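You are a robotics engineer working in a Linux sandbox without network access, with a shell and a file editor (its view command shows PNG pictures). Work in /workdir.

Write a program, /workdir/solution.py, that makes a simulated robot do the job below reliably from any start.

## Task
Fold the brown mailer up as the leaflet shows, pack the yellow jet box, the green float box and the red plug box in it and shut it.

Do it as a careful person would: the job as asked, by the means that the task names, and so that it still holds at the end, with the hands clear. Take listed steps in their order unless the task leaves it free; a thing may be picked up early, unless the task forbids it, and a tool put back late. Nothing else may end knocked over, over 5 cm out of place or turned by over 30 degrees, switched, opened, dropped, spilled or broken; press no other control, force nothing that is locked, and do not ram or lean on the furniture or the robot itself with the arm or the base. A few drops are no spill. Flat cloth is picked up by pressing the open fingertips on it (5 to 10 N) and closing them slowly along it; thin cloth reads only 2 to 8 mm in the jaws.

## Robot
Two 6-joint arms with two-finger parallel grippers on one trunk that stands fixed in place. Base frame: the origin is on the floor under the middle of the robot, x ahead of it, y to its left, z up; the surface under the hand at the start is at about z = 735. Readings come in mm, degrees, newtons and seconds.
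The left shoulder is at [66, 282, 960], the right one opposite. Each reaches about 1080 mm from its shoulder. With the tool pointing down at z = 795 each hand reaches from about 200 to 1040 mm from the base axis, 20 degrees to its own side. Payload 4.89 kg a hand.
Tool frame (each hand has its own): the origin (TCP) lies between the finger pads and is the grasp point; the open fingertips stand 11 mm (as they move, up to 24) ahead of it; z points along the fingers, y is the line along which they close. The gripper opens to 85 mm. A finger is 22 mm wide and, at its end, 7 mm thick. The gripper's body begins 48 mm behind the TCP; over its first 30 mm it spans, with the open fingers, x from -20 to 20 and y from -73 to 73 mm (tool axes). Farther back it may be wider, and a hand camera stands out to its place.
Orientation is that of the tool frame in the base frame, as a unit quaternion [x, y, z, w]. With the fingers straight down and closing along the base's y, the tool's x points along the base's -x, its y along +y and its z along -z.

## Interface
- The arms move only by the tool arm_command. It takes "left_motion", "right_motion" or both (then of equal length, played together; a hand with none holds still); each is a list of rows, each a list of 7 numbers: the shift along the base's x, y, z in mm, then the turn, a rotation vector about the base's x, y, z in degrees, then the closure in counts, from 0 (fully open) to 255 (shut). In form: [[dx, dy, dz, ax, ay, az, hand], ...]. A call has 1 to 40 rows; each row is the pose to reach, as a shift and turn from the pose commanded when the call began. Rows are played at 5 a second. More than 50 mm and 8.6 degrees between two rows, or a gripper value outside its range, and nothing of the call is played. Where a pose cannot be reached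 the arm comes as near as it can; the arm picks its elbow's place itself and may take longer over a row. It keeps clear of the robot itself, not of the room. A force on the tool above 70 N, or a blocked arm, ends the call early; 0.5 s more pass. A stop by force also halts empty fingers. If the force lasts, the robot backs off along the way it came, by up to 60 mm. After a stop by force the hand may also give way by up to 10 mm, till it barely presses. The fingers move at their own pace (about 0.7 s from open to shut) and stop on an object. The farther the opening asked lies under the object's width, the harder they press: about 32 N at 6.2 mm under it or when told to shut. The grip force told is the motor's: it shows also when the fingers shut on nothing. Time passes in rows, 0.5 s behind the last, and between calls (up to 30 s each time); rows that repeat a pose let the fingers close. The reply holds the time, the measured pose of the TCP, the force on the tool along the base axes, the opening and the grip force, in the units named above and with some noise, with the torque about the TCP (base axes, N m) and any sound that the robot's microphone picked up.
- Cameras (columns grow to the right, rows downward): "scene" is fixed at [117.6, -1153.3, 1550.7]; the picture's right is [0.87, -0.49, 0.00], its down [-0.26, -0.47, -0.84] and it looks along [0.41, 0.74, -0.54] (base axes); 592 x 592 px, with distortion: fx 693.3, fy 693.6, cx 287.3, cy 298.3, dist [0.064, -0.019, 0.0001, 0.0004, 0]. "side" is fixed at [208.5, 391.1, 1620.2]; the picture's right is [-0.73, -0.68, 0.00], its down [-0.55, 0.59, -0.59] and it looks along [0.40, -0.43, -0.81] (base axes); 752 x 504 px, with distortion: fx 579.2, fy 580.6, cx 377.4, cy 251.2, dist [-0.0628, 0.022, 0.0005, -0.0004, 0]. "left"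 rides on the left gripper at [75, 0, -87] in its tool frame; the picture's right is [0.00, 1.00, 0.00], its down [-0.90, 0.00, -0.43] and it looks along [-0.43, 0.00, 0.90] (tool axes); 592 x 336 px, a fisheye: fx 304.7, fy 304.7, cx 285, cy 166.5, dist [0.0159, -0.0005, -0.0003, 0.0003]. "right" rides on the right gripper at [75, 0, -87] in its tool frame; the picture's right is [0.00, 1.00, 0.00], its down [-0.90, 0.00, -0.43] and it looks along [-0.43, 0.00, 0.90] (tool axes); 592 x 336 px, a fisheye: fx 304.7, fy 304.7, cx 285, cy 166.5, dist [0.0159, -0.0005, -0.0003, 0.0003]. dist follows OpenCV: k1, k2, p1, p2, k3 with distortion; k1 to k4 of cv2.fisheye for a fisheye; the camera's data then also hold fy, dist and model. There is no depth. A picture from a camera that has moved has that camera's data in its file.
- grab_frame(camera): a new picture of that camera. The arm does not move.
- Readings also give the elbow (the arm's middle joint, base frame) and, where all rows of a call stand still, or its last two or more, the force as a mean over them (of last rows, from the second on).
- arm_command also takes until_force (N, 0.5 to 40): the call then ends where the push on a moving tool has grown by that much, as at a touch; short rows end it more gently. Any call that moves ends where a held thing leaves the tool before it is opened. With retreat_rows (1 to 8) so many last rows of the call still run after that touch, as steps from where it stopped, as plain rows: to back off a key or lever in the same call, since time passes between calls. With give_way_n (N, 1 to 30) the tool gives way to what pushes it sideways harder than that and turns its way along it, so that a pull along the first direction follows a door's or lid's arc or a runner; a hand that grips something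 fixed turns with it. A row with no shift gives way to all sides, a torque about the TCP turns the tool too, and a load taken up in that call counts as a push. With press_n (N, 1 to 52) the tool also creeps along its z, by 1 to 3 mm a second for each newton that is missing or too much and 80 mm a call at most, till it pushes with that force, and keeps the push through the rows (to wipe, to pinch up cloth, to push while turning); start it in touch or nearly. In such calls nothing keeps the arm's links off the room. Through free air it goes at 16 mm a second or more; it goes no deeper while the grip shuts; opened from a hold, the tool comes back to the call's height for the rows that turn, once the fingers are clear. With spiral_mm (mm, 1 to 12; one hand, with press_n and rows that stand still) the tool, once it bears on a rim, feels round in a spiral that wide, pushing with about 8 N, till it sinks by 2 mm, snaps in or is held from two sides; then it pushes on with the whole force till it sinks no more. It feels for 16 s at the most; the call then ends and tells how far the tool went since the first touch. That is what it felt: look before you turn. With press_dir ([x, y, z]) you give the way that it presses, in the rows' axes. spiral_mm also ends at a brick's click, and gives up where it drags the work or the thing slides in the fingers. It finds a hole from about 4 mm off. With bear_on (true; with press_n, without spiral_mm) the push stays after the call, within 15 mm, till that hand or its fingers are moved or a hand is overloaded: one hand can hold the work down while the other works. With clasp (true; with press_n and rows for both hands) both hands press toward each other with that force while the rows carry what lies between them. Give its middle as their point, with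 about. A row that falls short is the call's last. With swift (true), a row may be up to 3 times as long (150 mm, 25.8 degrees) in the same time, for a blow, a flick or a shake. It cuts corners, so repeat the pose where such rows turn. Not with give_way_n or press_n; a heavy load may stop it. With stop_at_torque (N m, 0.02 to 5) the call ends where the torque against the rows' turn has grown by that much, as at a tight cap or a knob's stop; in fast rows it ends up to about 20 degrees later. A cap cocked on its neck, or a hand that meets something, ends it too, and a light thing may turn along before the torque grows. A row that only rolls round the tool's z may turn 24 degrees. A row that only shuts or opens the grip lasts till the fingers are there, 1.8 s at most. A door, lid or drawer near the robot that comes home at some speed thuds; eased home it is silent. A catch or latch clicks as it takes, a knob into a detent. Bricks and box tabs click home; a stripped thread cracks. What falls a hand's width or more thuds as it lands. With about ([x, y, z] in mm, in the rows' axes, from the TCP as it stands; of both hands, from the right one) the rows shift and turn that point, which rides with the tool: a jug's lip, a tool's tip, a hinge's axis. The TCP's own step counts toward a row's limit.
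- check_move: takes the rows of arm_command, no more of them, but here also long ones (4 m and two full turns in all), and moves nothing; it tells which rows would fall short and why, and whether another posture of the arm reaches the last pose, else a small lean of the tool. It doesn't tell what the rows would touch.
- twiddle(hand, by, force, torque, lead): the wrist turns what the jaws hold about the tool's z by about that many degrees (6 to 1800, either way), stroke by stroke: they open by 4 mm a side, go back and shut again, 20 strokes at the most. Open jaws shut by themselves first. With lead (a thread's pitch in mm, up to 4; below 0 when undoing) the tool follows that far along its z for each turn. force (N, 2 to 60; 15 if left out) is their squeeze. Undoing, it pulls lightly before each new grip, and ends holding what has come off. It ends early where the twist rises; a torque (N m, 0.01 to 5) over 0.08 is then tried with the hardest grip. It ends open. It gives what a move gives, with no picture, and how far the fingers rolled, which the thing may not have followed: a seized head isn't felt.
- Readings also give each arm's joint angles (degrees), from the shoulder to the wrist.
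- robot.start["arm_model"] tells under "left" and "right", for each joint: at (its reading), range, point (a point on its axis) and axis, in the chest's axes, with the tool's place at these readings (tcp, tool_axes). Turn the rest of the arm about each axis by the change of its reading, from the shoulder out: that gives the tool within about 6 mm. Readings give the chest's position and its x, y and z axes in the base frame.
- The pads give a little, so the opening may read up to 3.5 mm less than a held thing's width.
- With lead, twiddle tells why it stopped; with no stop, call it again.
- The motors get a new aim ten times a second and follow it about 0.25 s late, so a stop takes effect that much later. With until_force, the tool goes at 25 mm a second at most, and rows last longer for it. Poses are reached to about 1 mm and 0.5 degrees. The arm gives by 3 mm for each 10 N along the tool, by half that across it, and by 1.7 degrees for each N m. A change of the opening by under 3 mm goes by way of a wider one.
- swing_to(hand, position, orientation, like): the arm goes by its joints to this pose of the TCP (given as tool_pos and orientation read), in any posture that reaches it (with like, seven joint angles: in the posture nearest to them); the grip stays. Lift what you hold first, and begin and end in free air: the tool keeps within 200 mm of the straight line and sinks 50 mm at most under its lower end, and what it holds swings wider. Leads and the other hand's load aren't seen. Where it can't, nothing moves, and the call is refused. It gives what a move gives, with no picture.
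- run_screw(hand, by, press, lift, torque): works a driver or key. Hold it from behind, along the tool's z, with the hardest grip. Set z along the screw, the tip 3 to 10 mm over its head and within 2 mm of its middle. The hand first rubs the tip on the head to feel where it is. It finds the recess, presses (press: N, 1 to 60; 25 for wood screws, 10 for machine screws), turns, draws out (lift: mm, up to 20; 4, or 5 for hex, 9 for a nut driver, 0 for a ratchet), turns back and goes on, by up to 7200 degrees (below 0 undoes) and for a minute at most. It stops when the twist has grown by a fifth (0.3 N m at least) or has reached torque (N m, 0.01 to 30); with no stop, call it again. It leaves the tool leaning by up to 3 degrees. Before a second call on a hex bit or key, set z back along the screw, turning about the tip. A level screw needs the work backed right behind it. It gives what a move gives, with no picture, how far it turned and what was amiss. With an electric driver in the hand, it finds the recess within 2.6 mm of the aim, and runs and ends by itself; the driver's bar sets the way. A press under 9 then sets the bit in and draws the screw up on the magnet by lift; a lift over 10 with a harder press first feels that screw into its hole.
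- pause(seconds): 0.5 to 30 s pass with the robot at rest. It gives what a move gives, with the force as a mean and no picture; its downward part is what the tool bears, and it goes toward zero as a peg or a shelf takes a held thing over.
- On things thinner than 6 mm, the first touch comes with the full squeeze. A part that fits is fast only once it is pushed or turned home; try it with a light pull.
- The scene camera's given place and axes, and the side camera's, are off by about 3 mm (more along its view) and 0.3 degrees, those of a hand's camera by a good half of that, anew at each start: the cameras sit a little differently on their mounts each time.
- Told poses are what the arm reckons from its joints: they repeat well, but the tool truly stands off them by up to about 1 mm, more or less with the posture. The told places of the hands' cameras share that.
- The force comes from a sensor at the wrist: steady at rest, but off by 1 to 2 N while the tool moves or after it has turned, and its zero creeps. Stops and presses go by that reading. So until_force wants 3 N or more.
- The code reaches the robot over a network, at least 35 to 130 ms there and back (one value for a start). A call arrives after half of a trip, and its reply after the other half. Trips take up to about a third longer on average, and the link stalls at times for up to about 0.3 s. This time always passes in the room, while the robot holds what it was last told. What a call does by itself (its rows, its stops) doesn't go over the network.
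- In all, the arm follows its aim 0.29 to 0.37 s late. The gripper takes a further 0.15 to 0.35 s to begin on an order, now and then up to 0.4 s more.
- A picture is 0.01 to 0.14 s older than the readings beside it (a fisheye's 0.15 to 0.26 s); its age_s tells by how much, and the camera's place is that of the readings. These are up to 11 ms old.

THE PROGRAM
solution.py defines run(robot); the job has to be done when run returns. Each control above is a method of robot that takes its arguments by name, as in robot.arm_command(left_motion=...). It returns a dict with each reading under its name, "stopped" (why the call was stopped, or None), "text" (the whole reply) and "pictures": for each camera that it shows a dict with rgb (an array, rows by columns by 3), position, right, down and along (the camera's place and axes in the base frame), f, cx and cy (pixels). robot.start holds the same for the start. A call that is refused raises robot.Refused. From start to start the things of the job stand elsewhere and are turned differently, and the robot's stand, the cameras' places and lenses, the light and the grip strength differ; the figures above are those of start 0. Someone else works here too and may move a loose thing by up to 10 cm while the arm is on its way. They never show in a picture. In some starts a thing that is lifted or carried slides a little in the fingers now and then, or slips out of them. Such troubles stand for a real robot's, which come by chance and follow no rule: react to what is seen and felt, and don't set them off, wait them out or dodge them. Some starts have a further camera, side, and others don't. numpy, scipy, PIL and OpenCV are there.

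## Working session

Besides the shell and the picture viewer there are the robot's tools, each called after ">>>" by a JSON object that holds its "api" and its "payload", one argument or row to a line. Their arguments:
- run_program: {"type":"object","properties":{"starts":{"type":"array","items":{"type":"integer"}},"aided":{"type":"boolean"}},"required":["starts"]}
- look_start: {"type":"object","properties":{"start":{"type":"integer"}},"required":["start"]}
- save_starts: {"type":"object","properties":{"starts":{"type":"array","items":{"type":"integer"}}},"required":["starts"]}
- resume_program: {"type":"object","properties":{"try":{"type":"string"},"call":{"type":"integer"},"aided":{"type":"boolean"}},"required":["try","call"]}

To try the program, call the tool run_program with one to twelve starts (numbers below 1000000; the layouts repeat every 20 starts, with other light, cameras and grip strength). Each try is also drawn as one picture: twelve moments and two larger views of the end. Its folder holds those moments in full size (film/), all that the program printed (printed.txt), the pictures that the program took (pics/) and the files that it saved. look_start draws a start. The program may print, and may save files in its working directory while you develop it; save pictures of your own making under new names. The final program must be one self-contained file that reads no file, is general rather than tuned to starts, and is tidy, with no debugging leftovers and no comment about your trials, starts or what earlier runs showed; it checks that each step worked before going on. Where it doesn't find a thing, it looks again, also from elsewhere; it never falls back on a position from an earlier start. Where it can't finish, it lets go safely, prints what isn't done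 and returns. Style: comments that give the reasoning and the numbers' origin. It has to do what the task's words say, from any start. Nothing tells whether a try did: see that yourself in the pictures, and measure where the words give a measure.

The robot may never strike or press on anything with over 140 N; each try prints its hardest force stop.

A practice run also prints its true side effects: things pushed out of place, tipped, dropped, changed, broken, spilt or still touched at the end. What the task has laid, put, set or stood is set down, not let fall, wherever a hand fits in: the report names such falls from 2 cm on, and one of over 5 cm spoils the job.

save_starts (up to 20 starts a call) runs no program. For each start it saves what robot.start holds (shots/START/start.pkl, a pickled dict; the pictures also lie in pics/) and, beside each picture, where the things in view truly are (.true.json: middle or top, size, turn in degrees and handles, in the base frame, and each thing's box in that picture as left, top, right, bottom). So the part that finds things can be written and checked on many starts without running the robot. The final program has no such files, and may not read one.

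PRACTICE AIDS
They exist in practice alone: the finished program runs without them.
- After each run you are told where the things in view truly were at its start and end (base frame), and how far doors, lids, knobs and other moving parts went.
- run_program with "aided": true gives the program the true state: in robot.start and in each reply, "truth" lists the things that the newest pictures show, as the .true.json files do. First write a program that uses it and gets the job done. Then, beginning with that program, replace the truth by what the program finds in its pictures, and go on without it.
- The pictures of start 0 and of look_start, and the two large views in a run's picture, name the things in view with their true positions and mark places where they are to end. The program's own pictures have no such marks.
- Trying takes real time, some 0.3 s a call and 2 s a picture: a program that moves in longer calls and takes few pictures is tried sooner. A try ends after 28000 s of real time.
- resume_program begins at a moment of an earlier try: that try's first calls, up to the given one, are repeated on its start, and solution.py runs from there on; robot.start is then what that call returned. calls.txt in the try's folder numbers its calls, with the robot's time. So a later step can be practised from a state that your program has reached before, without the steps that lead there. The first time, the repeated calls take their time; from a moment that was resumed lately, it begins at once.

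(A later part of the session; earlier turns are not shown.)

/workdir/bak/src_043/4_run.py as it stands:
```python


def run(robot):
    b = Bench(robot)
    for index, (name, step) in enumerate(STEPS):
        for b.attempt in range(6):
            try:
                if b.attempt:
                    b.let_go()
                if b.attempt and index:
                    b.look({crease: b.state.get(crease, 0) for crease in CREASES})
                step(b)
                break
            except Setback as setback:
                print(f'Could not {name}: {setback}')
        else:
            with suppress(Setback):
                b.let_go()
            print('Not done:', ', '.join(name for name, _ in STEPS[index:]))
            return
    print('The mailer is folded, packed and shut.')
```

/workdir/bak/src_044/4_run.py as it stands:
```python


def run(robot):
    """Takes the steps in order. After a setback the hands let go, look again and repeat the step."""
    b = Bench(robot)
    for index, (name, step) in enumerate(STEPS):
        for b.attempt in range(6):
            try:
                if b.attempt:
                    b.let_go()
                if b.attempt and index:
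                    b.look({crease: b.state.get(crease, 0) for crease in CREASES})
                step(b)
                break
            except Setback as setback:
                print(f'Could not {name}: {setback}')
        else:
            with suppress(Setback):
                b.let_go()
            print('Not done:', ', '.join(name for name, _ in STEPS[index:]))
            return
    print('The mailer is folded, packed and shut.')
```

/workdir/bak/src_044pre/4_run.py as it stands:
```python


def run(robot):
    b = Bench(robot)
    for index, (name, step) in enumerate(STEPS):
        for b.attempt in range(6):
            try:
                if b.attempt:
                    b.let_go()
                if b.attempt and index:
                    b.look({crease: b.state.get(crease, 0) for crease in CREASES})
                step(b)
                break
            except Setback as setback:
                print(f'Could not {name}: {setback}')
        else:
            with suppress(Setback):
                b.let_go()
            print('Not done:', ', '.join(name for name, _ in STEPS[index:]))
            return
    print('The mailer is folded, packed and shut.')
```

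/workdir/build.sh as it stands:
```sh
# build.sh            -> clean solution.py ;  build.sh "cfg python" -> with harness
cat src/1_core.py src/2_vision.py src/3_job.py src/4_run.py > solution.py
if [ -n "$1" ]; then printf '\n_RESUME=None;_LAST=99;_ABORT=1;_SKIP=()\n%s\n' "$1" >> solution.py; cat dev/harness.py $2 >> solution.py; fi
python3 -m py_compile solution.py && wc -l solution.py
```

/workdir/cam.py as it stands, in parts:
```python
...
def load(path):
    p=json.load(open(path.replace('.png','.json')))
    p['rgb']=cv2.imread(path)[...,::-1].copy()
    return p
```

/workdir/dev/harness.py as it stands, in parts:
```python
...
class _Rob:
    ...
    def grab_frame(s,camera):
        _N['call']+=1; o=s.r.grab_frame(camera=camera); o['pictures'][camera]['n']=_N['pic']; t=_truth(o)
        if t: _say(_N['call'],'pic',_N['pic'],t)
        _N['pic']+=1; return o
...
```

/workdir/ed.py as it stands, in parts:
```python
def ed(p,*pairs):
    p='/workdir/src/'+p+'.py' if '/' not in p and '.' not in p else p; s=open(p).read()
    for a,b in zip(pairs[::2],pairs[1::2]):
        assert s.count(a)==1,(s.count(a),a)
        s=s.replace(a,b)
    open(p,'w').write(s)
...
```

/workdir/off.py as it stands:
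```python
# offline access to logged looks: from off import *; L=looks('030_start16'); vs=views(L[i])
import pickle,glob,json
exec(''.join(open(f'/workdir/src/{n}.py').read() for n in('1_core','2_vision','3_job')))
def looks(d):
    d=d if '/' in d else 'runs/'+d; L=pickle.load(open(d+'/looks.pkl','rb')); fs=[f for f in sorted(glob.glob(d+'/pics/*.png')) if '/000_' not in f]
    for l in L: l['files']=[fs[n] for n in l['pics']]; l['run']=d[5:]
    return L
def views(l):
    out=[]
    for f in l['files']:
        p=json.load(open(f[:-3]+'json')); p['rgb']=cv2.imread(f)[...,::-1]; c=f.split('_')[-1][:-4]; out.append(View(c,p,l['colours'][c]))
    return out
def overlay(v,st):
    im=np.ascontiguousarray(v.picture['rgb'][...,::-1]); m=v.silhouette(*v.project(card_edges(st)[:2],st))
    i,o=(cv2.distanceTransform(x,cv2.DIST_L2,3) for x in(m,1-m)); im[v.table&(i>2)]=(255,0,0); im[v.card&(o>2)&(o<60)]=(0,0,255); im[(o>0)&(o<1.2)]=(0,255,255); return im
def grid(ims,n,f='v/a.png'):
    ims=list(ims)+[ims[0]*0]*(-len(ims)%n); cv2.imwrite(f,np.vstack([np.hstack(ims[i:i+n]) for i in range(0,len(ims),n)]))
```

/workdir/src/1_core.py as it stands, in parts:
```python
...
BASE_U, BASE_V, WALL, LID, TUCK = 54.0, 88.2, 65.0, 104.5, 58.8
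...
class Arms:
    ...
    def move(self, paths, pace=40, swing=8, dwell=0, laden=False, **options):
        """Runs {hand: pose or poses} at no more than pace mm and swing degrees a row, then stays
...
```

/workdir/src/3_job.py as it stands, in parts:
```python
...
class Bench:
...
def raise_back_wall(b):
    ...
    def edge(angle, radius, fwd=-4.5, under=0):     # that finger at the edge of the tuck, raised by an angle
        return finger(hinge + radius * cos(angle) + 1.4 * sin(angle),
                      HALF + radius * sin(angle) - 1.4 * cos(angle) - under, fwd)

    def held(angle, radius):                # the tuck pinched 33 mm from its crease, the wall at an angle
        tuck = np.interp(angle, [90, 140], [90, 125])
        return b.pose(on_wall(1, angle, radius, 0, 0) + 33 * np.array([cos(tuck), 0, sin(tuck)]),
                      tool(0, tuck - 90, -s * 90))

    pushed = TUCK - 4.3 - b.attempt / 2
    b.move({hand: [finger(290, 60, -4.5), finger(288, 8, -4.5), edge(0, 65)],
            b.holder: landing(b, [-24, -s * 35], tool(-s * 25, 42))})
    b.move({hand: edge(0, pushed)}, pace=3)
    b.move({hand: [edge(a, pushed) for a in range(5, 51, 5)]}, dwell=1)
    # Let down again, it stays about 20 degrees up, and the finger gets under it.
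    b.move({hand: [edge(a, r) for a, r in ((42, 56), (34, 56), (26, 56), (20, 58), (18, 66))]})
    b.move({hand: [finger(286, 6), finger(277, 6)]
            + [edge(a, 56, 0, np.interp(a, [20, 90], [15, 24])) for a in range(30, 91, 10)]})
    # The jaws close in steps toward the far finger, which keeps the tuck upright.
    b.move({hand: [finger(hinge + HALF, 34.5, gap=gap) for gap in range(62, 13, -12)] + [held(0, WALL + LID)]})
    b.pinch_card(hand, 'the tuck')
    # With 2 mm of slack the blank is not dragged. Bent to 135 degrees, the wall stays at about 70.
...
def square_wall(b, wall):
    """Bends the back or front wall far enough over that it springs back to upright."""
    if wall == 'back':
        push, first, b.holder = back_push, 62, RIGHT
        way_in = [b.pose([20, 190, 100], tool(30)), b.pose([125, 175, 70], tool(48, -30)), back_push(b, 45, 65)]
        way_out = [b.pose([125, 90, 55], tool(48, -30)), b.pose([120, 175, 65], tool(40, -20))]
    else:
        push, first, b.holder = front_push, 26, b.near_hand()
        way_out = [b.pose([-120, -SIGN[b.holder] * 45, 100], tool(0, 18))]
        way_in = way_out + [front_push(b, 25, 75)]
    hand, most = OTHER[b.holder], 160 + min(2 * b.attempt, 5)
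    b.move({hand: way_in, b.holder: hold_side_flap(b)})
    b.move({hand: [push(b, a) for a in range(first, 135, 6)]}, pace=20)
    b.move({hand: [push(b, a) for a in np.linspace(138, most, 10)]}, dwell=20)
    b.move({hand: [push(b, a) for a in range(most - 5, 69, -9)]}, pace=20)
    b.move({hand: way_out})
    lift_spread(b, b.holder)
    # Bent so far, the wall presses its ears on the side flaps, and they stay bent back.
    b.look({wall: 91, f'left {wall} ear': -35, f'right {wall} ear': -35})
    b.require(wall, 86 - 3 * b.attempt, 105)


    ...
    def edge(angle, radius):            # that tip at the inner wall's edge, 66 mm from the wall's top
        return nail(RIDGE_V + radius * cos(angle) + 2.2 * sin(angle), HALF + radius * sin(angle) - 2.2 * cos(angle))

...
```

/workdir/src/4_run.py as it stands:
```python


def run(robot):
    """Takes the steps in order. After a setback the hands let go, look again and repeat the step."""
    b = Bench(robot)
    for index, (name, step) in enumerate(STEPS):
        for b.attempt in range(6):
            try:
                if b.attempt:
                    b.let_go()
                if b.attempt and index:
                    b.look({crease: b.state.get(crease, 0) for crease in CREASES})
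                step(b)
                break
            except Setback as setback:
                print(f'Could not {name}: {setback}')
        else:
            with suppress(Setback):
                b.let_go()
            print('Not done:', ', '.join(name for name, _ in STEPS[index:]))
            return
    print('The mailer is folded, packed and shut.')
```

```bash
cd /workdir && for r in runs/043_start*; do grep roll_side $r/log.txt | awk '{split($2,a,"+"); if(!f){f=a[2]} if(a[2]==f){n=3} if(n>0){printf "%s %s %s %s %s | ", $5,$6,$8,$9,$10; n--; if(n==0) print ""}}' | cut -c1-190; done; echo; grep -n -A12 "STEP 4" runs/047_start3012/log.txt | cut -c1-220; grep -n "" runs/044_start1012/calls.txt | sed -n 86,112p | cut -d: -f2 | tr '\n' ';'
```

```text
e[0.3,-0.2,0.7] F[0,1,0] x=613   | e[0.5,-2.7,0.5] F[1,-7,1]    | e[0.6,-1.3,1.6] F[1,-4,3] y=96 Ri=40 Rt=18 | 
e[-0.2,-1.0,0.2] F[1,1,2]    | e[0.9,2.2,0.3] F[2,9,2] y=94   | e[0.6,0.9,1.2] F[1,5,4] Li=43 Lt=16  | 
e[-0.3,-0.0,1.2] F[-1,1,4]    | e[0.0,-2.8,1.0] F[-1,-8,6]    | e[-0.1,-1.6,1.3] F[-1,-5,6] y=96 Ri=45 Rt=13 | 
e[-0.9,-0.2,0.7] F[0,0,2]    | e[-0.2,2.1,0.8] F[0,10,2] y=94   | e[0.3,1.0,1.6] F[0,5,4] Lt=15 Li=43  | 
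e[-0.2,0.3,0.5] F[0,-1,-1]    | e[-0.1,-2.0,0.2] F[1,-9,0] y=-4   | e[0.1,-1.0,1.5] F[0,-5,3] Rt=18 Ri=40  | 
e[-0.4,-0.0,0.8] F[-1,2,3]    | e[0.5,2.7,0.8] F[2,10,3] y=-6   | e[0.1,0.7,1.8] F[1,7,4] Li=46 Lt=13  | 
e[0.8,-0.2,0.9] F[-1,0,4]    | e[0.6,-2.2,0.9] F[-1,-5,3]    | e[0.8,-1.4,1.0] F[0,-6,5] y=47 Ri=37 Rt=20 | 
e[-0.3,-0.3,0.8] F[-1,0,3]    | e[-0.2,2.8,1.0] F[1,9,4]    | e[-0.3,1.2,1.1] F[0,5,5] x=569 y=45 Lt=14 | 
e[0.2,-0.0,0.5] F[-1,0,1]    | e[1.0,-1.8,0.7] F[1,-8,1] y=86   | e[0.7,-1.3,1.7] F[0,-4,2] Ri=35 Rt=22  | 
e[-0.1,0.2,1.0] F[0,0,4]    | e[1.0,3.3,0.7] F[1,9,3] y=85   | e[0.6,0.2,0.8] F[1,2,1] y=84 Li=47 Lt=14 | 
e[0.1,-0.5,0.5] F[0,0,2]    | e[-0.1,-1.6,0.5] F[1,-5,4] y=150   | e[-0.2,-1.4,0.7] F[0,-4,5] Ri=33 Rt=23  | 
e[0.2,-0.8,0.9] F[0,-1,3]    | e[0.0,2.1,0.9] F[1,8,2] y=147   | e[-0.0,1.2,1.3] F[0,6,5] yaw=2 Li=44 Lt=14 | 
e[-0.1,-0.1,0.4] F[0,0,2] x=485   | e[0.1,-2.5,0.5] F[1,-7,1]    | e[0.3,-1.7,1.2] F[2,-5,3] y=-61 yaw=1 Ri=38 | 
e[-0.0,-0.1,0.6] F[0,1,3]    | e[0.8,2.3,0.6] F[1,10,3] y=-63   | e[-0.2,0.5,-0.1] F[1,3,1] Li=45 Lt=15  | 
e[0.1,0.2,0.9] F[0,0,2]    | e[1.1,-2.8,0.9] F[1,-10,3] y=94   | e[0.6,-1.0,2.2] F[0,-6,4] y=95 Ri=43 Rt=16 | 
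e[-0.1,-0.1,0.5] F[0,1,1] x=610 y=93  | e[0.4,2.4,0.4] F[0,9,2] y=91   | e[-0.2,0.5,0.0] F[1,3,0] Li=44 Lt=16  | 
e[-0.4,0.2,0.7] F[-1,1,2]    | e[-0.0,-2.4,0.6] F[0,-7,3] y=91   | e[0.1,-1.7,1.4] F[1,-4,3] Ri=40 Rt=18  | 
e[-0.1,-0.2,0.5] F[1,0,1]    | e[0.3,2.1,0.5] F[1,7,2] y=89   | e[-0.1,0.9,0.3] F[0,3,1] Li=38 Lt=20  | 
e[-0.1,0.3,1.2] F[-1,0,2]    | e[0.5,-2.4,1.0] F[-1,-7,2] y=117   | e[0.5,-0.6,2.1] F[-2,-4,4] y=118 Ri=44 Rt=14 | 
e[0.5,-0.2,0.7] F[0,-1,2]    | e[0.8,2.3,0.6] F[2,7,2] y=117   | e[0.3,0.7,0.2] F[1,3,1] y=116 Li=40 Lt=18 | 

86:STEP 4 square the front wall try 0 call 95 real 288
87-96 square_wall+11 t=191 |l[0,169,0] e[0.5,0.1,9.9] F[-4,-2,29] o69.3 |r[-133,-25,27] e[-0.4,-0.3,0.0] F[-1,-1,-1] o0.0 
88-97 square_wall+12 t=196 |r[-29,0,40] e[-0.5,-0.1,1.2] F[-1,-2,1] o0.0 x=522 F=131
89-98 square_wall+13 t=202 |r[-13,1,17] e[1.5,0.6,7.3] F[2,0,13] o0.0 x=525 y=12 yaw=4 Rfe=-71 F=161 Lfe=-71
90-99 square_wall+14 t=205 |r[-81,-25,49] e[-0.6,-0.4,0.4] F[0,-1,-1] o0.0 Rfe=-34 F=91 Lfe=-34
91-100 square_wall+15 t=207 |r[-119,-45,99] e[0.5,0.1,-0.7] F[0,-2,-1] o0.0 
92-101 lift_spread+2 t=209 |l[0,170,41] e[-0.3,0.8,0.7] F[-1,1,1] o77.1 
93-102 look+3 t=213 |l[-10,195,185] e[-0.3,0.3,0.2] F[-1,1,0] o85.2 |r[-9,-194,185] e[0.6,0.7,-0.2] F[1,1,-1] o84.9 
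94-LOOK [28, 29] x-0.4 y-0.4 yaw+0.1  misfit=0.005
86 158.6 s grab_frame;87 165.2 s arm_command;88 168.7 s arm_command;89 175.6 s arm_command;90 178.9 s arm_command;91 181.6 s arm_command;92 183.4 s arm_command;93 187.8 s arm_command;94 187.9 s grab_frame;95 188.0 s grab_frame;96 193.8 s arm_command;97 198.4 s arm_command;98 200.9 s arm_command;99 203.9 s arm_command;100 205.6 s arm_command;101 207.6 s arm_command;102 209.4 s arm_command;103 210.9 s arm_command;104 213.0 s arm_command;105 216.2 s arm_command;106 217.9 s arm_command;107 218.0 s grab_frame;108 218.1 s grab_frame;109 228.6 s arm_command;110 233.1 s arm_command;111 240.1 s arm_command;112 243.7 s arm_command;
```

```bash
cd /workdir && cat ed.py && python3 - <<'E'
from ed import *
ed('3_job',"""    pushed = TUCK - 4.3 - b.attempt / 2
""","""    pushed = TUCK - 4.3 - b.attempt / 3
""","""    b.move({hand: edge(0, pushed)}, pace=3)
    b.move({hand: [edge(a, pushed) for a in range(5, 51, 5)]}, dwell=1)""","""    # The tip has to brush the table, or it rides up on the card; the arm may stand 1 mm high.
    b.move({hand: [edge(0, radius, under=1.3 + b.attempt / 3) for radius in (64, pushed)]}, pace=3)
    b.move({hand: [edge(a, pushed) for a in range(5, 51, 5)]}, dwell=1)""")
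E
python3 mkresume.py 044_start1012 4 95; sh build.sh "_ABORT=2;_LAST=4;_RESUME=('044_start1012',4)"
```

```text
def ed(p,*pairs):
    p='/workdir/src/'+p+'.py' if '/' not in p and '.' not in p else p; s=open(p).read()
    for a,b in zip(pairs[::2],pairs[1::2]):
        assert s.count(a)==1,(s.count(a),a)
        s=s.replace(a,b)
    open(p,'w').write(s)
def func(p,name,new):
    """replace top-level def `name` (up to the next top-level statement)"""
    import re
    p='/workdir/src/'+p+'.py'; s=open(p).read()
    m=re.search(r'^(def|class) '+name+r'\b.*?(?=\n\n\n\S|\Z)',s,re.S|re.M); assert m,name
    open(p,'w').write((s[:m.start()]+new.strip('\n')+(s[m.end():] or '\n')) if new else s[:m.start()]+s[m.end()+3:])
{'x': 519.3, 'y': 13.7, 'yaw': 1.8, ('left', 0): -0.6, ('left', 1): -0.1, ('left', 2): 1.3, ('left', 3): 0.0, ('left', 4): 0.0, ('left', 5): -0.1, ('right', 0): 0.3, ('right', 1): 0.4, ('right', 2): 3.4, ('right', 3): -0.1, ('right', 4): 0.2, ('right', 5): -0.1}
1370 solution.py
```

>>> {"api": "resume_program", "payload": {
  "try": "044_start1012",
  "call": 95,
  "aided": true
}}

```text
start 1012: the program ran to its end; ended at 215 s after 9 calls; force stops 0; side effects: none; picture: runs/048_start1012/film.png
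truly, at the start (base frame, mm): brown mailer middle [545.0, -15.0, 736.0], turned -69.0 degrees; yellow jet box middle [498.0, 269.0, 743.0], turned 94.0 degrees; brown mailer inside top [548.0, -14.0, 738.0], turned -69.0 degrees; green float box middle [780.0, 346.0, 747.0], turned 125.0 degrees; red plug box middle [582.0, -302.0, 746.0], turned 124.0 degrees; brown mailer right inner wall middle [615.0, -194.0, 736.0], turned to 0.0 degrees (shut 90.0, open 0.0); brown mailer right wall top middle [602.0, -161.0, 736.0], turned to 0.0 degrees (shut 90.0, open 0.0); brown mailer right outer wall middle [589.0, -128.0, 736.0], turned to -0.0 degrees (shut 90.0, open 0.0); brown mailer left inner wall middle [474.0, 164.0, 736.0], turned to 0.0 degrees (shut 90.0, open 0.0); brown mailer right front ear middle [505.0, -147.0, 736.0], turned to -0.0 degrees (shut 90.0, open 0.0); brown mailer right back ear middle [663.0, -85.0, 736.0], turned to 0.0 degrees (shut 90.0, open 0.0); brown mailer left wall top middle [487.0, 131.0, 736.0], turned to 0.0 degrees (shut 90.0, open 0.0); brown mailer left back ear middle [584.0, 117.0, 736.0], turned to 0.0 degrees (shut 90.0, open 0.0); brown mailer left outer wall middle [500.0, 98.0, 736.0], turned to -0.0 degrees (shut 90.0, open 0.0); mailer leaflet middle [796.0, -423.0, 868.0], turned -83.0 degrees; brown mailer left lid wing middle [667.0, 141.0, 736.0], turned to 0.0 degrees (shut 90.0, open 0.0)
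truly, at the end (base frame, mm): brown mailer middle [523.0, 14.0, 737.0], turned -87.0 degrees; yellow jet box middle [506.0, 390.0, 743.0], turned 180.0 degrees; brown mailer inside top [527.0, 15.0, 738.0], turned -87.0 degrees; green float box middle [780.0, 346.0, 747.0], turned 125.0 degrees; red plug box middle [601.0, -350.0, 746.0], turned 180.0 degrees; brown mailer left lid wing middle [566.0, 118.0, 854.0], turned to 0.3 degrees (shut 90.0, open 0.0); brown mailer right lid wing middle [578.0, -84.0, 854.0], turned to 0.2 degrees (shut 90.0, open 0.0); brown mailer right front ear middle [462.0, -94.0, 768.0], turned to -34.0 degrees (shut 90.0, open 0.0); brown mailer right inner wall middle [534.0, -177.0, 737.0], turned to 0.7 degrees (shut 90.0, open 0.0); brown mailer left inner wall middle [512.0, 206.0, 737.0], turned to 0.6 degrees (shut 90.0, open 0.0); brown mailer tuck flap middle [564.0, 17.0, 934.0], turned to 10.8 degrees (shut 90.0, open 0.0); brown mailer left front ear middle [450.0, 115.0, 768.0], turned to -34.0 degrees (shut 90.0, open 0.0); brown mailer right wall top middle [532.0, -142.0, 737.0], turned to -0.7 degrees (shut 90.0, open 0.0); brown mailer left wall top middle [514.0, 171.0, 737.0], turned to -0.6 degrees (shut 90.0, open 0.0); brown mailer left back ear middle [583.0, 123.0, 768.0], turned to -34.7 degrees (shut 90.0, open 0.0); brown mailer right back ear middle [596.0, -86.0, 768.0], turned to -34.7 degrees (shut 90.0, open 0.0)
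truly, parts that move: brown mailer right inner wall turns from 90 (shut) to 0 (open) degrees: 0 at the start, 0 to 0.9 on the way, 0.7 at the end; brown mailer right wall top turns from 90 (shut) to 0 (open) degrees: 0 at the start, -0.9 to 0 on the way, -0.7 at the end; brown mailer right outer wall turns from 90 (shut) to 0 (open) degrees: -0 at the start, -0 to 0.2 on the way, 0.2 at the end; brown mailer left inner wall turns from 90 (shut) to 0 (open) degrees: 0 at the start, 0 to 0.9 on the way, 0.6 at the end; brown mailer right front ear turns from 90 (shut) to 0 (open) degrees: -0 at the start, -71.3 to -0 on the way, -34 at the end; brown mailer right back ear turns from 90 (shut) to 0 (open) degrees: 0 at the start, -72.8 to 0.1 on the way, -34.7 at the end; brown mailer left wall top turns from 90 (shut) to 0 (open) degrees: 0 at the start, -0.8 to 0 on the way, -0.6 at the end; brown mailer left back ear turns from 90 (shut) to 0 (open) degrees: 0 at the start, -72.8 to 0.1 on the way, -34.7 at the end
```

```bash
cd /workdir && cut -c1-220 runs/048_start1012/log.txt; for r in runs/047_start3* runs/043_start*; do echo $r $(grep -e "square_wall+13" $r/log.txt | cut -d' ' -f4-6,8-14 | tr '\n' ' '); done | cut -c1-230; python3 - <<'E'
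import json
for n in ('094','095','107','108'):
    import glob
    for f in glob.glob(f'runs/044_start1012/pics/{n}_*.json'): print(f, json.load(open(f))['position'])
E
```

```text
STEP 4 square the front wall try 0 call 95 real 305
96 square_wall+11 t=194 |l[1,169,0] e[0.8,-0.3,10.3] F[-5,-5,28] o67.2 |r[-133,-25,27] e[-0.8,-0.2,0.2] F[3,1,0] o0.0 F=43 B=93
97 square_wall+12 t=198 |r[-29,-1,40] e[-1.0,-0.5,1.4] F[-1,1,3] o0.0 x=520 yaw=3 F=132
98 square_wall+13 t=205 |r[-13,1,17] e[1.2,0.7,7.1] F[3,1,14] o0.0 x=523 Lfe=-71 Rfe=-71 F=161
99 square_wall+14 t=208 |r[-80,-25,49] e[-0.0,0.3,-0.1] F[2,1,0] o0.0 Lfe=-34 Rfe=-34 F=91
100 square_wall+15 t=210 |r[-121,-45,99] e[-0.7,0.2,-1.0] F[2,1,0] o0.0 
101 lift_spread+2 t=211 |l[0,169,40] e[0.0,0.2,0.3] F[-1,-2,0] o77.2 
102 look+3 t=214 |l[-9,195,186] e[0.6,-0.3,0.6] F[0,1,0] o85.2 |r[-10,-195,184] e[0.1,0.1,-0.7] F[0,1,1] o85.2 
LOOK [0, 1] x+0.1 y+0.8 yaw+0.6  misfit=0.004
runs/047_start3000 |l[6,0,22] e[0.7,-0.3,5.9] F[1,0,13] x=604 Rbe=-74 B=162 Lbe=-74 |r[-13,0,18] e[1.1,0.4,7.8] F[2,-1,15] x=608 y=89 yaw=4 Rfe=-65 F=159 Lfe=-65
runs/047_start3001 |l[7,0,22] e[0.8,0.0,5.8] F[2,1,12] yaw=-1 Rbe=-73 Lbe=-73 B=161 |r[-12,0,17] e[2.3,0.2,7.4] F[3,0,14] x=609 Rfe=-72 Lfe=-72 F=161
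runs/047_start3002 |l[7,0,22] e[0.9,0.1,6.0] F[1,-1,13] x=642 Rbe=-73 B=161 Lbe=-73 |r[-12,0,19] e[2.1,0.4,9.2] F[2,1,15] x=647 Rfe=-62 F=159 Lfe=-62
runs/047_start3004 |l[7,0,22] e[1.6,0.3,5.8] F[1,1,13] Rbe=-72 B=161 Lbe=-72 |r[-12,1,17] e[2.4,0.8,7.7] F[2,-1,14] x=567 y=44 yaw=1 Rfe=-70 F=161 Lfe=-70
runs/047_start3005 |l[7,0,22] e[1.4,0.4,5.5] F[2,-1,12] Rbe=-74 B=162 Lbe=-74 |r[-12,1,17] e[2.2,1.0,7.5] F[3,-1,15] x=481 Lfe=-72 F=161 Rfe=-72
runs/047_start3007 |l[7,0,22] e[1.7,-0.1,5.9] F[2,1,12] Lbe=-73 B=162 Rbe=-73 |l[-12,0,17] e[2.6,-0.1,7.5] F[2,0,13] x=527 yaw=-4 Rfe=-71 F=161 Lfe=-71
runs/047_start3009 |l[7,0,22] e[1.1,0.3,5.3] F[3,0,14] x=563 B=162 Lbe=-74 Rbe=-74 |r[-11,1,17] e[2.9,0.5,7.6] F[2,1,14] x=567 y=44 yaw=0 Rfe=-72 F=161 Lfe=-72
runs/047_start3012 |l[7,0,22] e[1.5,-0.3,5.6] F[2,2,13] x=520 Rbe=-74 Lbe=-74 B=162 |r[-13,1,17] e[1.5,0.6,7.3] F[2,0,13] x=525 y=12 yaw=4 Rfe=-71 F=161 Lfe=-71
runs/043_start21 |l[6,0,22] e[0.4,-0.2,5.7] F[1,2,13] x=606 yaw=-1 Rbe=-73 Lbe=-73 B=161 |r[-12,1,18] e[2.2,0.4,7.9] F[3,1,13] x=611 y=94 yaw=0 Lfe=-69 Rfe=-69 F=160
runs/043_start25 |l[7,-1,22] e[1.2,-0.7,5.9] F[2,-1,14] Rbe=-75 B=162 Lbe=-75 |r[-12,1,17] e[2.0,0.7,7.5] F[1,0,16] x=481 yaw=-1 Lfe=-72 F=161 Rfe=-72
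runs/043_start27 |l[8,0,22] e[2.1,0.0,5.9] F[4,2,14] x=519 Lbe=-73 B=161 Rbe=-73 |l[-12,-1,17] e[2.4,-0.5,7.3] F[4,1,16] x=524 Rfe=-72 F=161 Lfe=-72
runs/043_start29 |l[6,0,23] e[0.7,0.0,6.2] F[2,0,14] B=161 Lbe=-73 Rbe=-73 |r[-12,1,17] e[2.1,0.6,7.5] F[1,1,16] x=565 y=47 yaw=0 Rfe=-72 F=161 Lfe=-72
runs/043_start34 |l[7,0,22] e[1.0,0.0,6.0] F[3,-1,14] x=509 Rbe=-74 B=162 Lbe=-74 |r[-12,1,17] e[1.8,0.5,7.3] F[3,0,15] x=513 yaw=2 Rfe=-71 F=161 Lfe=-71
runs/043_start36 |l[7,0,22] e[1.0,0.3,6.0] F[3,0,13] x=565 Rbe=-74 Lbe=-74 B=162 |r[-13,0,17] e[1.1,0.4,7.6] F[1,1,14] x=569 y=150 yaw=4 Rfe=-70 Lfe=-70 F=161
runs/043_start38 |l[7,0,23] e[1.1,0.0,6.1] F[3,0,13] Lbe=-73 Rbe=-73 B=161 |l[-13,-1,17] e[0.7,-1.3,7.1] F[3,0,16] x=485 Rfe=-72 Lfe=-72 F=161
runs/043_start39 |l[6,0,22] e[0.7,0.2,5.7] F[3,1,12] x=606 Rbe=-74 Lbe=-74 B=162 |r[-12,1,18] e[2.2,0.5,8.1] F[2,-2,15] x=610 Lfe=-71 Rfe=-71 F=161
runs/043_start40 |l[7,0,22] e[1.2,0.2,5.7] F[3,-1,13] x=605 Rbe=-74 B=161 Lbe=-74 |r[-12,0,17] e[2.3,-0.1,7.7] F[2,0,14] x=609 y=89 yaw=4 Rfe=-69 F=161 Lfe=-69
runs/043_start42 |l[7,0,22] e[1.0,0.1,5.6] F[1,0,13] x=650 yaw=0 Rbe=-70 Lbe=-70 B=161 |r[-12,1,18] e[1.9,0.9,7.9] F[1,0,16] x=655 y=117 yaw=1 Lfe=-69 Rfe=-69 F=161
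runs/044_start1012/pics/107_right.json [443.1, -219.3, 1026.3]
```

```bash
cd /workdir && cat > solution.py <<'E'
def run(robot):
    s=robot.start
    print(s['text'][:1200])
    for c in ('scene','left','right'): robot.grab_frame(camera=c)
E
```

```text
(no output)
```

>>> {"api": "resume_program", "payload": {
  "try": "044_start1012",
  "call": 98,
  "aided": true
}}

```text
start 1012: the program ran to its end; ended at 201 s after 3 calls; force stops 1, the hardest at 70 N; side effects: parts mailer front is still touched; parts mailer left inner is still touched; picture: runs/049_start1012/film.png
truly, at the start (base frame, mm): brown mailer middle [545.0, -15.0, 736.0], turned -69.0 degrees; yellow jet box middle [498.0, 269.0, 743.0], turned 94.0 degrees; brown mailer inside top [548.0, -14.0, 738.0], turned -69.0 degrees; green float box middle [780.0, 346.0, 747.0], turned 125.0 degrees; red plug box middle [582.0, -302.0, 746.0], turned 124.0 degrees; brown mailer right inner wall middle [615.0, -194.0, 736.0], turned to 0.0 degrees (shut 90.0, open 0.0); brown mailer right wall top middle [602.0, -161.0, 736.0], turned to 0.0 degrees (shut 90.0, open 0.0); brown mailer right outer wall middle [589.0, -128.0, 736.0], turned to -0.0 degrees (shut 90.0, open 0.0); brown mailer left inner wall middle [474.0, 164.0, 736.0], turned to 0.0 degrees (shut 90.0, open 0.0); brown mailer right front ear middle [505.0, -147.0, 736.0], turned to -0.0 degrees (shut 90.0, open 0.0); brown mailer right back ear middle [663.0, -85.0, 736.0], turned to 0.0 degrees (shut 90.0, open 0.0); brown mailer left wall top middle [487.0, 131.0, 736.0], turned to 0.0 degrees (shut 90.0, open 0.0); brown mailer left back ear middle [584.0, 117.0, 736.0], turned to 0.0 degrees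 (shut 90.0, open 0.0); brown mailer left outer wall middle [500.0, 98.0, 736.0], turned to -0.0 degrees (shut 90.0, open 0.0); mailer leaflet middle [796.0, -423.0, 868.0], turned -83.0 degrees; brown mailer left lid wing middle [667.0, 141.0, 736.0], turned to 0.0 degrees (shut 90.0, open 0.0)
truly, at the end (base frame, mm): brown mailer middle [524.0, 15.0, 736.0], turned -86.0 degrees; yellow jet box middle [506.0, 390.0, 743.0], turned 180.0 degrees; brown mailer inside top [528.0, 15.0, 738.0], turned -86.0 degrees; green float box middle [780.0, 346.0, 747.0], turned 125.0 degrees; red plug box middle [601.0, -350.0, 746.0], turned 180.0 degrees; brown mailer left inner wall middle [511.0, 206.0, 736.0], turned to 0.7 degrees (shut 90.0, open 0.0); brown mailer left wall top middle [514.0, 171.0, 737.0], turned to -0.7 degrees (shut 90.0, open 0.0); brown mailer front wall middle [496.0, 13.0, 755.0], turned to 144.1 degrees (shut 90.0, open 0.0); brown mailer left outer wall middle [516.0, 135.0, 737.0], turned to 0.1 degrees (shut 90.0, open 0.0); brown mailer left front ear middle [484.0, 120.0, 761.0], turned to -18.1 degrees (shut 90.0, open 0.0); brown mailer back wall middle [577.0, 18.0, 769.0], turned to 91.6 degrees (shut 90.0, open 0.0); brown mailer left back ear middle [584.0, 123.0, 768.0], turned to -34.7 degrees (shut 90.0, open 0.0); brown mailer lid middle [574.0, 18.0, 854.0], turned to 0.7 degrees (shut 90.0, open 0.0); brown mailer right front ear middle [498.0, -95.0, 761.0], turned to -18.1 degrees (shut 90.0, open 0.0); brown mailer right outer wall middle [532.0, -106.0, 737.0], turned to 0.3 degrees (shut 90.0, open 0.0); brown mailer left lid wing middle [567.0, 119.0, 854.0], turned to 0.3 degrees (shut 90.0, open 0.0)
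truly, parts that move: brown mailer right inner wall turns from 90 (shut) to 0 (open) degrees: 0 at the start, 0 to 0.8 on the way, 0.8 at the end; brown mailer right wall top turns from 90 (shut) to 0 (open) degrees: 0 at the start, -0.8 to 0 on the way, -0.8 at the end; brown mailer right outer wall turns from 90 (shut) to 0 (open) degrees: -0 at the start, -0 to 0.3 on the way, 0.3 at the end; brown mailer left inner wall turns from 90 (shut) to 0 (open) degrees: 0 at the start, 0 to 0.9 on the way, 0.7 at the end; brown mailer right front ear turns from 90 (shut) to 0 (open) degrees: -0 at the start, -18.6 to -0 on the way, -18.1 at the end; brown mailer right back ear turns from 90 (shut) to 0 (open) degrees: 0 at the start, -34.7 to 0 on the way, -34.7 at the end; brown mailer left wall top turns from 90 (shut) to 0 (open) degrees: 0 at the start, -0.8 to 0 on the way, -0.7 at the end; brown mailer left back ear turns from 90 (shut) to 0 (open) degrees: 0 at the start, -34.7 to 0 on the way, -34.7 at the end
t: 200.9
left_tool_pos: [512.6, 193.6, 757.7]
left_orientation: [0.67, 0.71, -0.152, 0.154]
left_wrist_force: [-3.6, -1.1, 5.3]
left_wrist_torque: [0.25, -0.21, 0.1]
left_opening: 65.3
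left_grasp_force: 0.9
left_joint angles: [-1.3, 27.2, 0.0, 130.0, 157.5, 65.0, -87.9]
left_elbow: [255.0, 417.1, 1337.9]
right_tool_pos: [497.4, 9.5, 789.3]
right_orientation: [-0.028, 0.993, 0.073, 0.093]
right_wrist_force: [-0.4, -0.3, 6.4]
right_wrist_torque: [-0.15, 0.09, -0.05]
right_opening: 0.0
right_grasp_force: 28.8
right_joint angles: [31.1, 31.2, 0.0, 114.2, 158.8, 88.0, 28.1]
right_elbow: [245.0, -300.9, 1324.0]
right joints allow a turn about the tool's z of: [140.0, -200.0]
chest position: [0.1, -0.1, 960.0]
chest axes: [[1.0, 0.0001, 0.0002], [-0.0001, 1.0, 0.0], [-0.0002, 0.0, 1.0]]
stops so far: 1, the hardest at 70 N
stopped in row 11 (left hand): the force on the tool passed its limit at 70 N (the readings are from after the stop); the commanded pose is now the measured one
```

```bash
cd /workdir && python3 - <<'E'
from ed import *
ed('3_job',"np.linspace(138, most, 10)]}, dwell=20)","np.linspace(138, most, 16)]}, dwell=19)")
E
sh build.sh "_ABORT=2;_LAST=4"
```

```text
1370 solution.py
```

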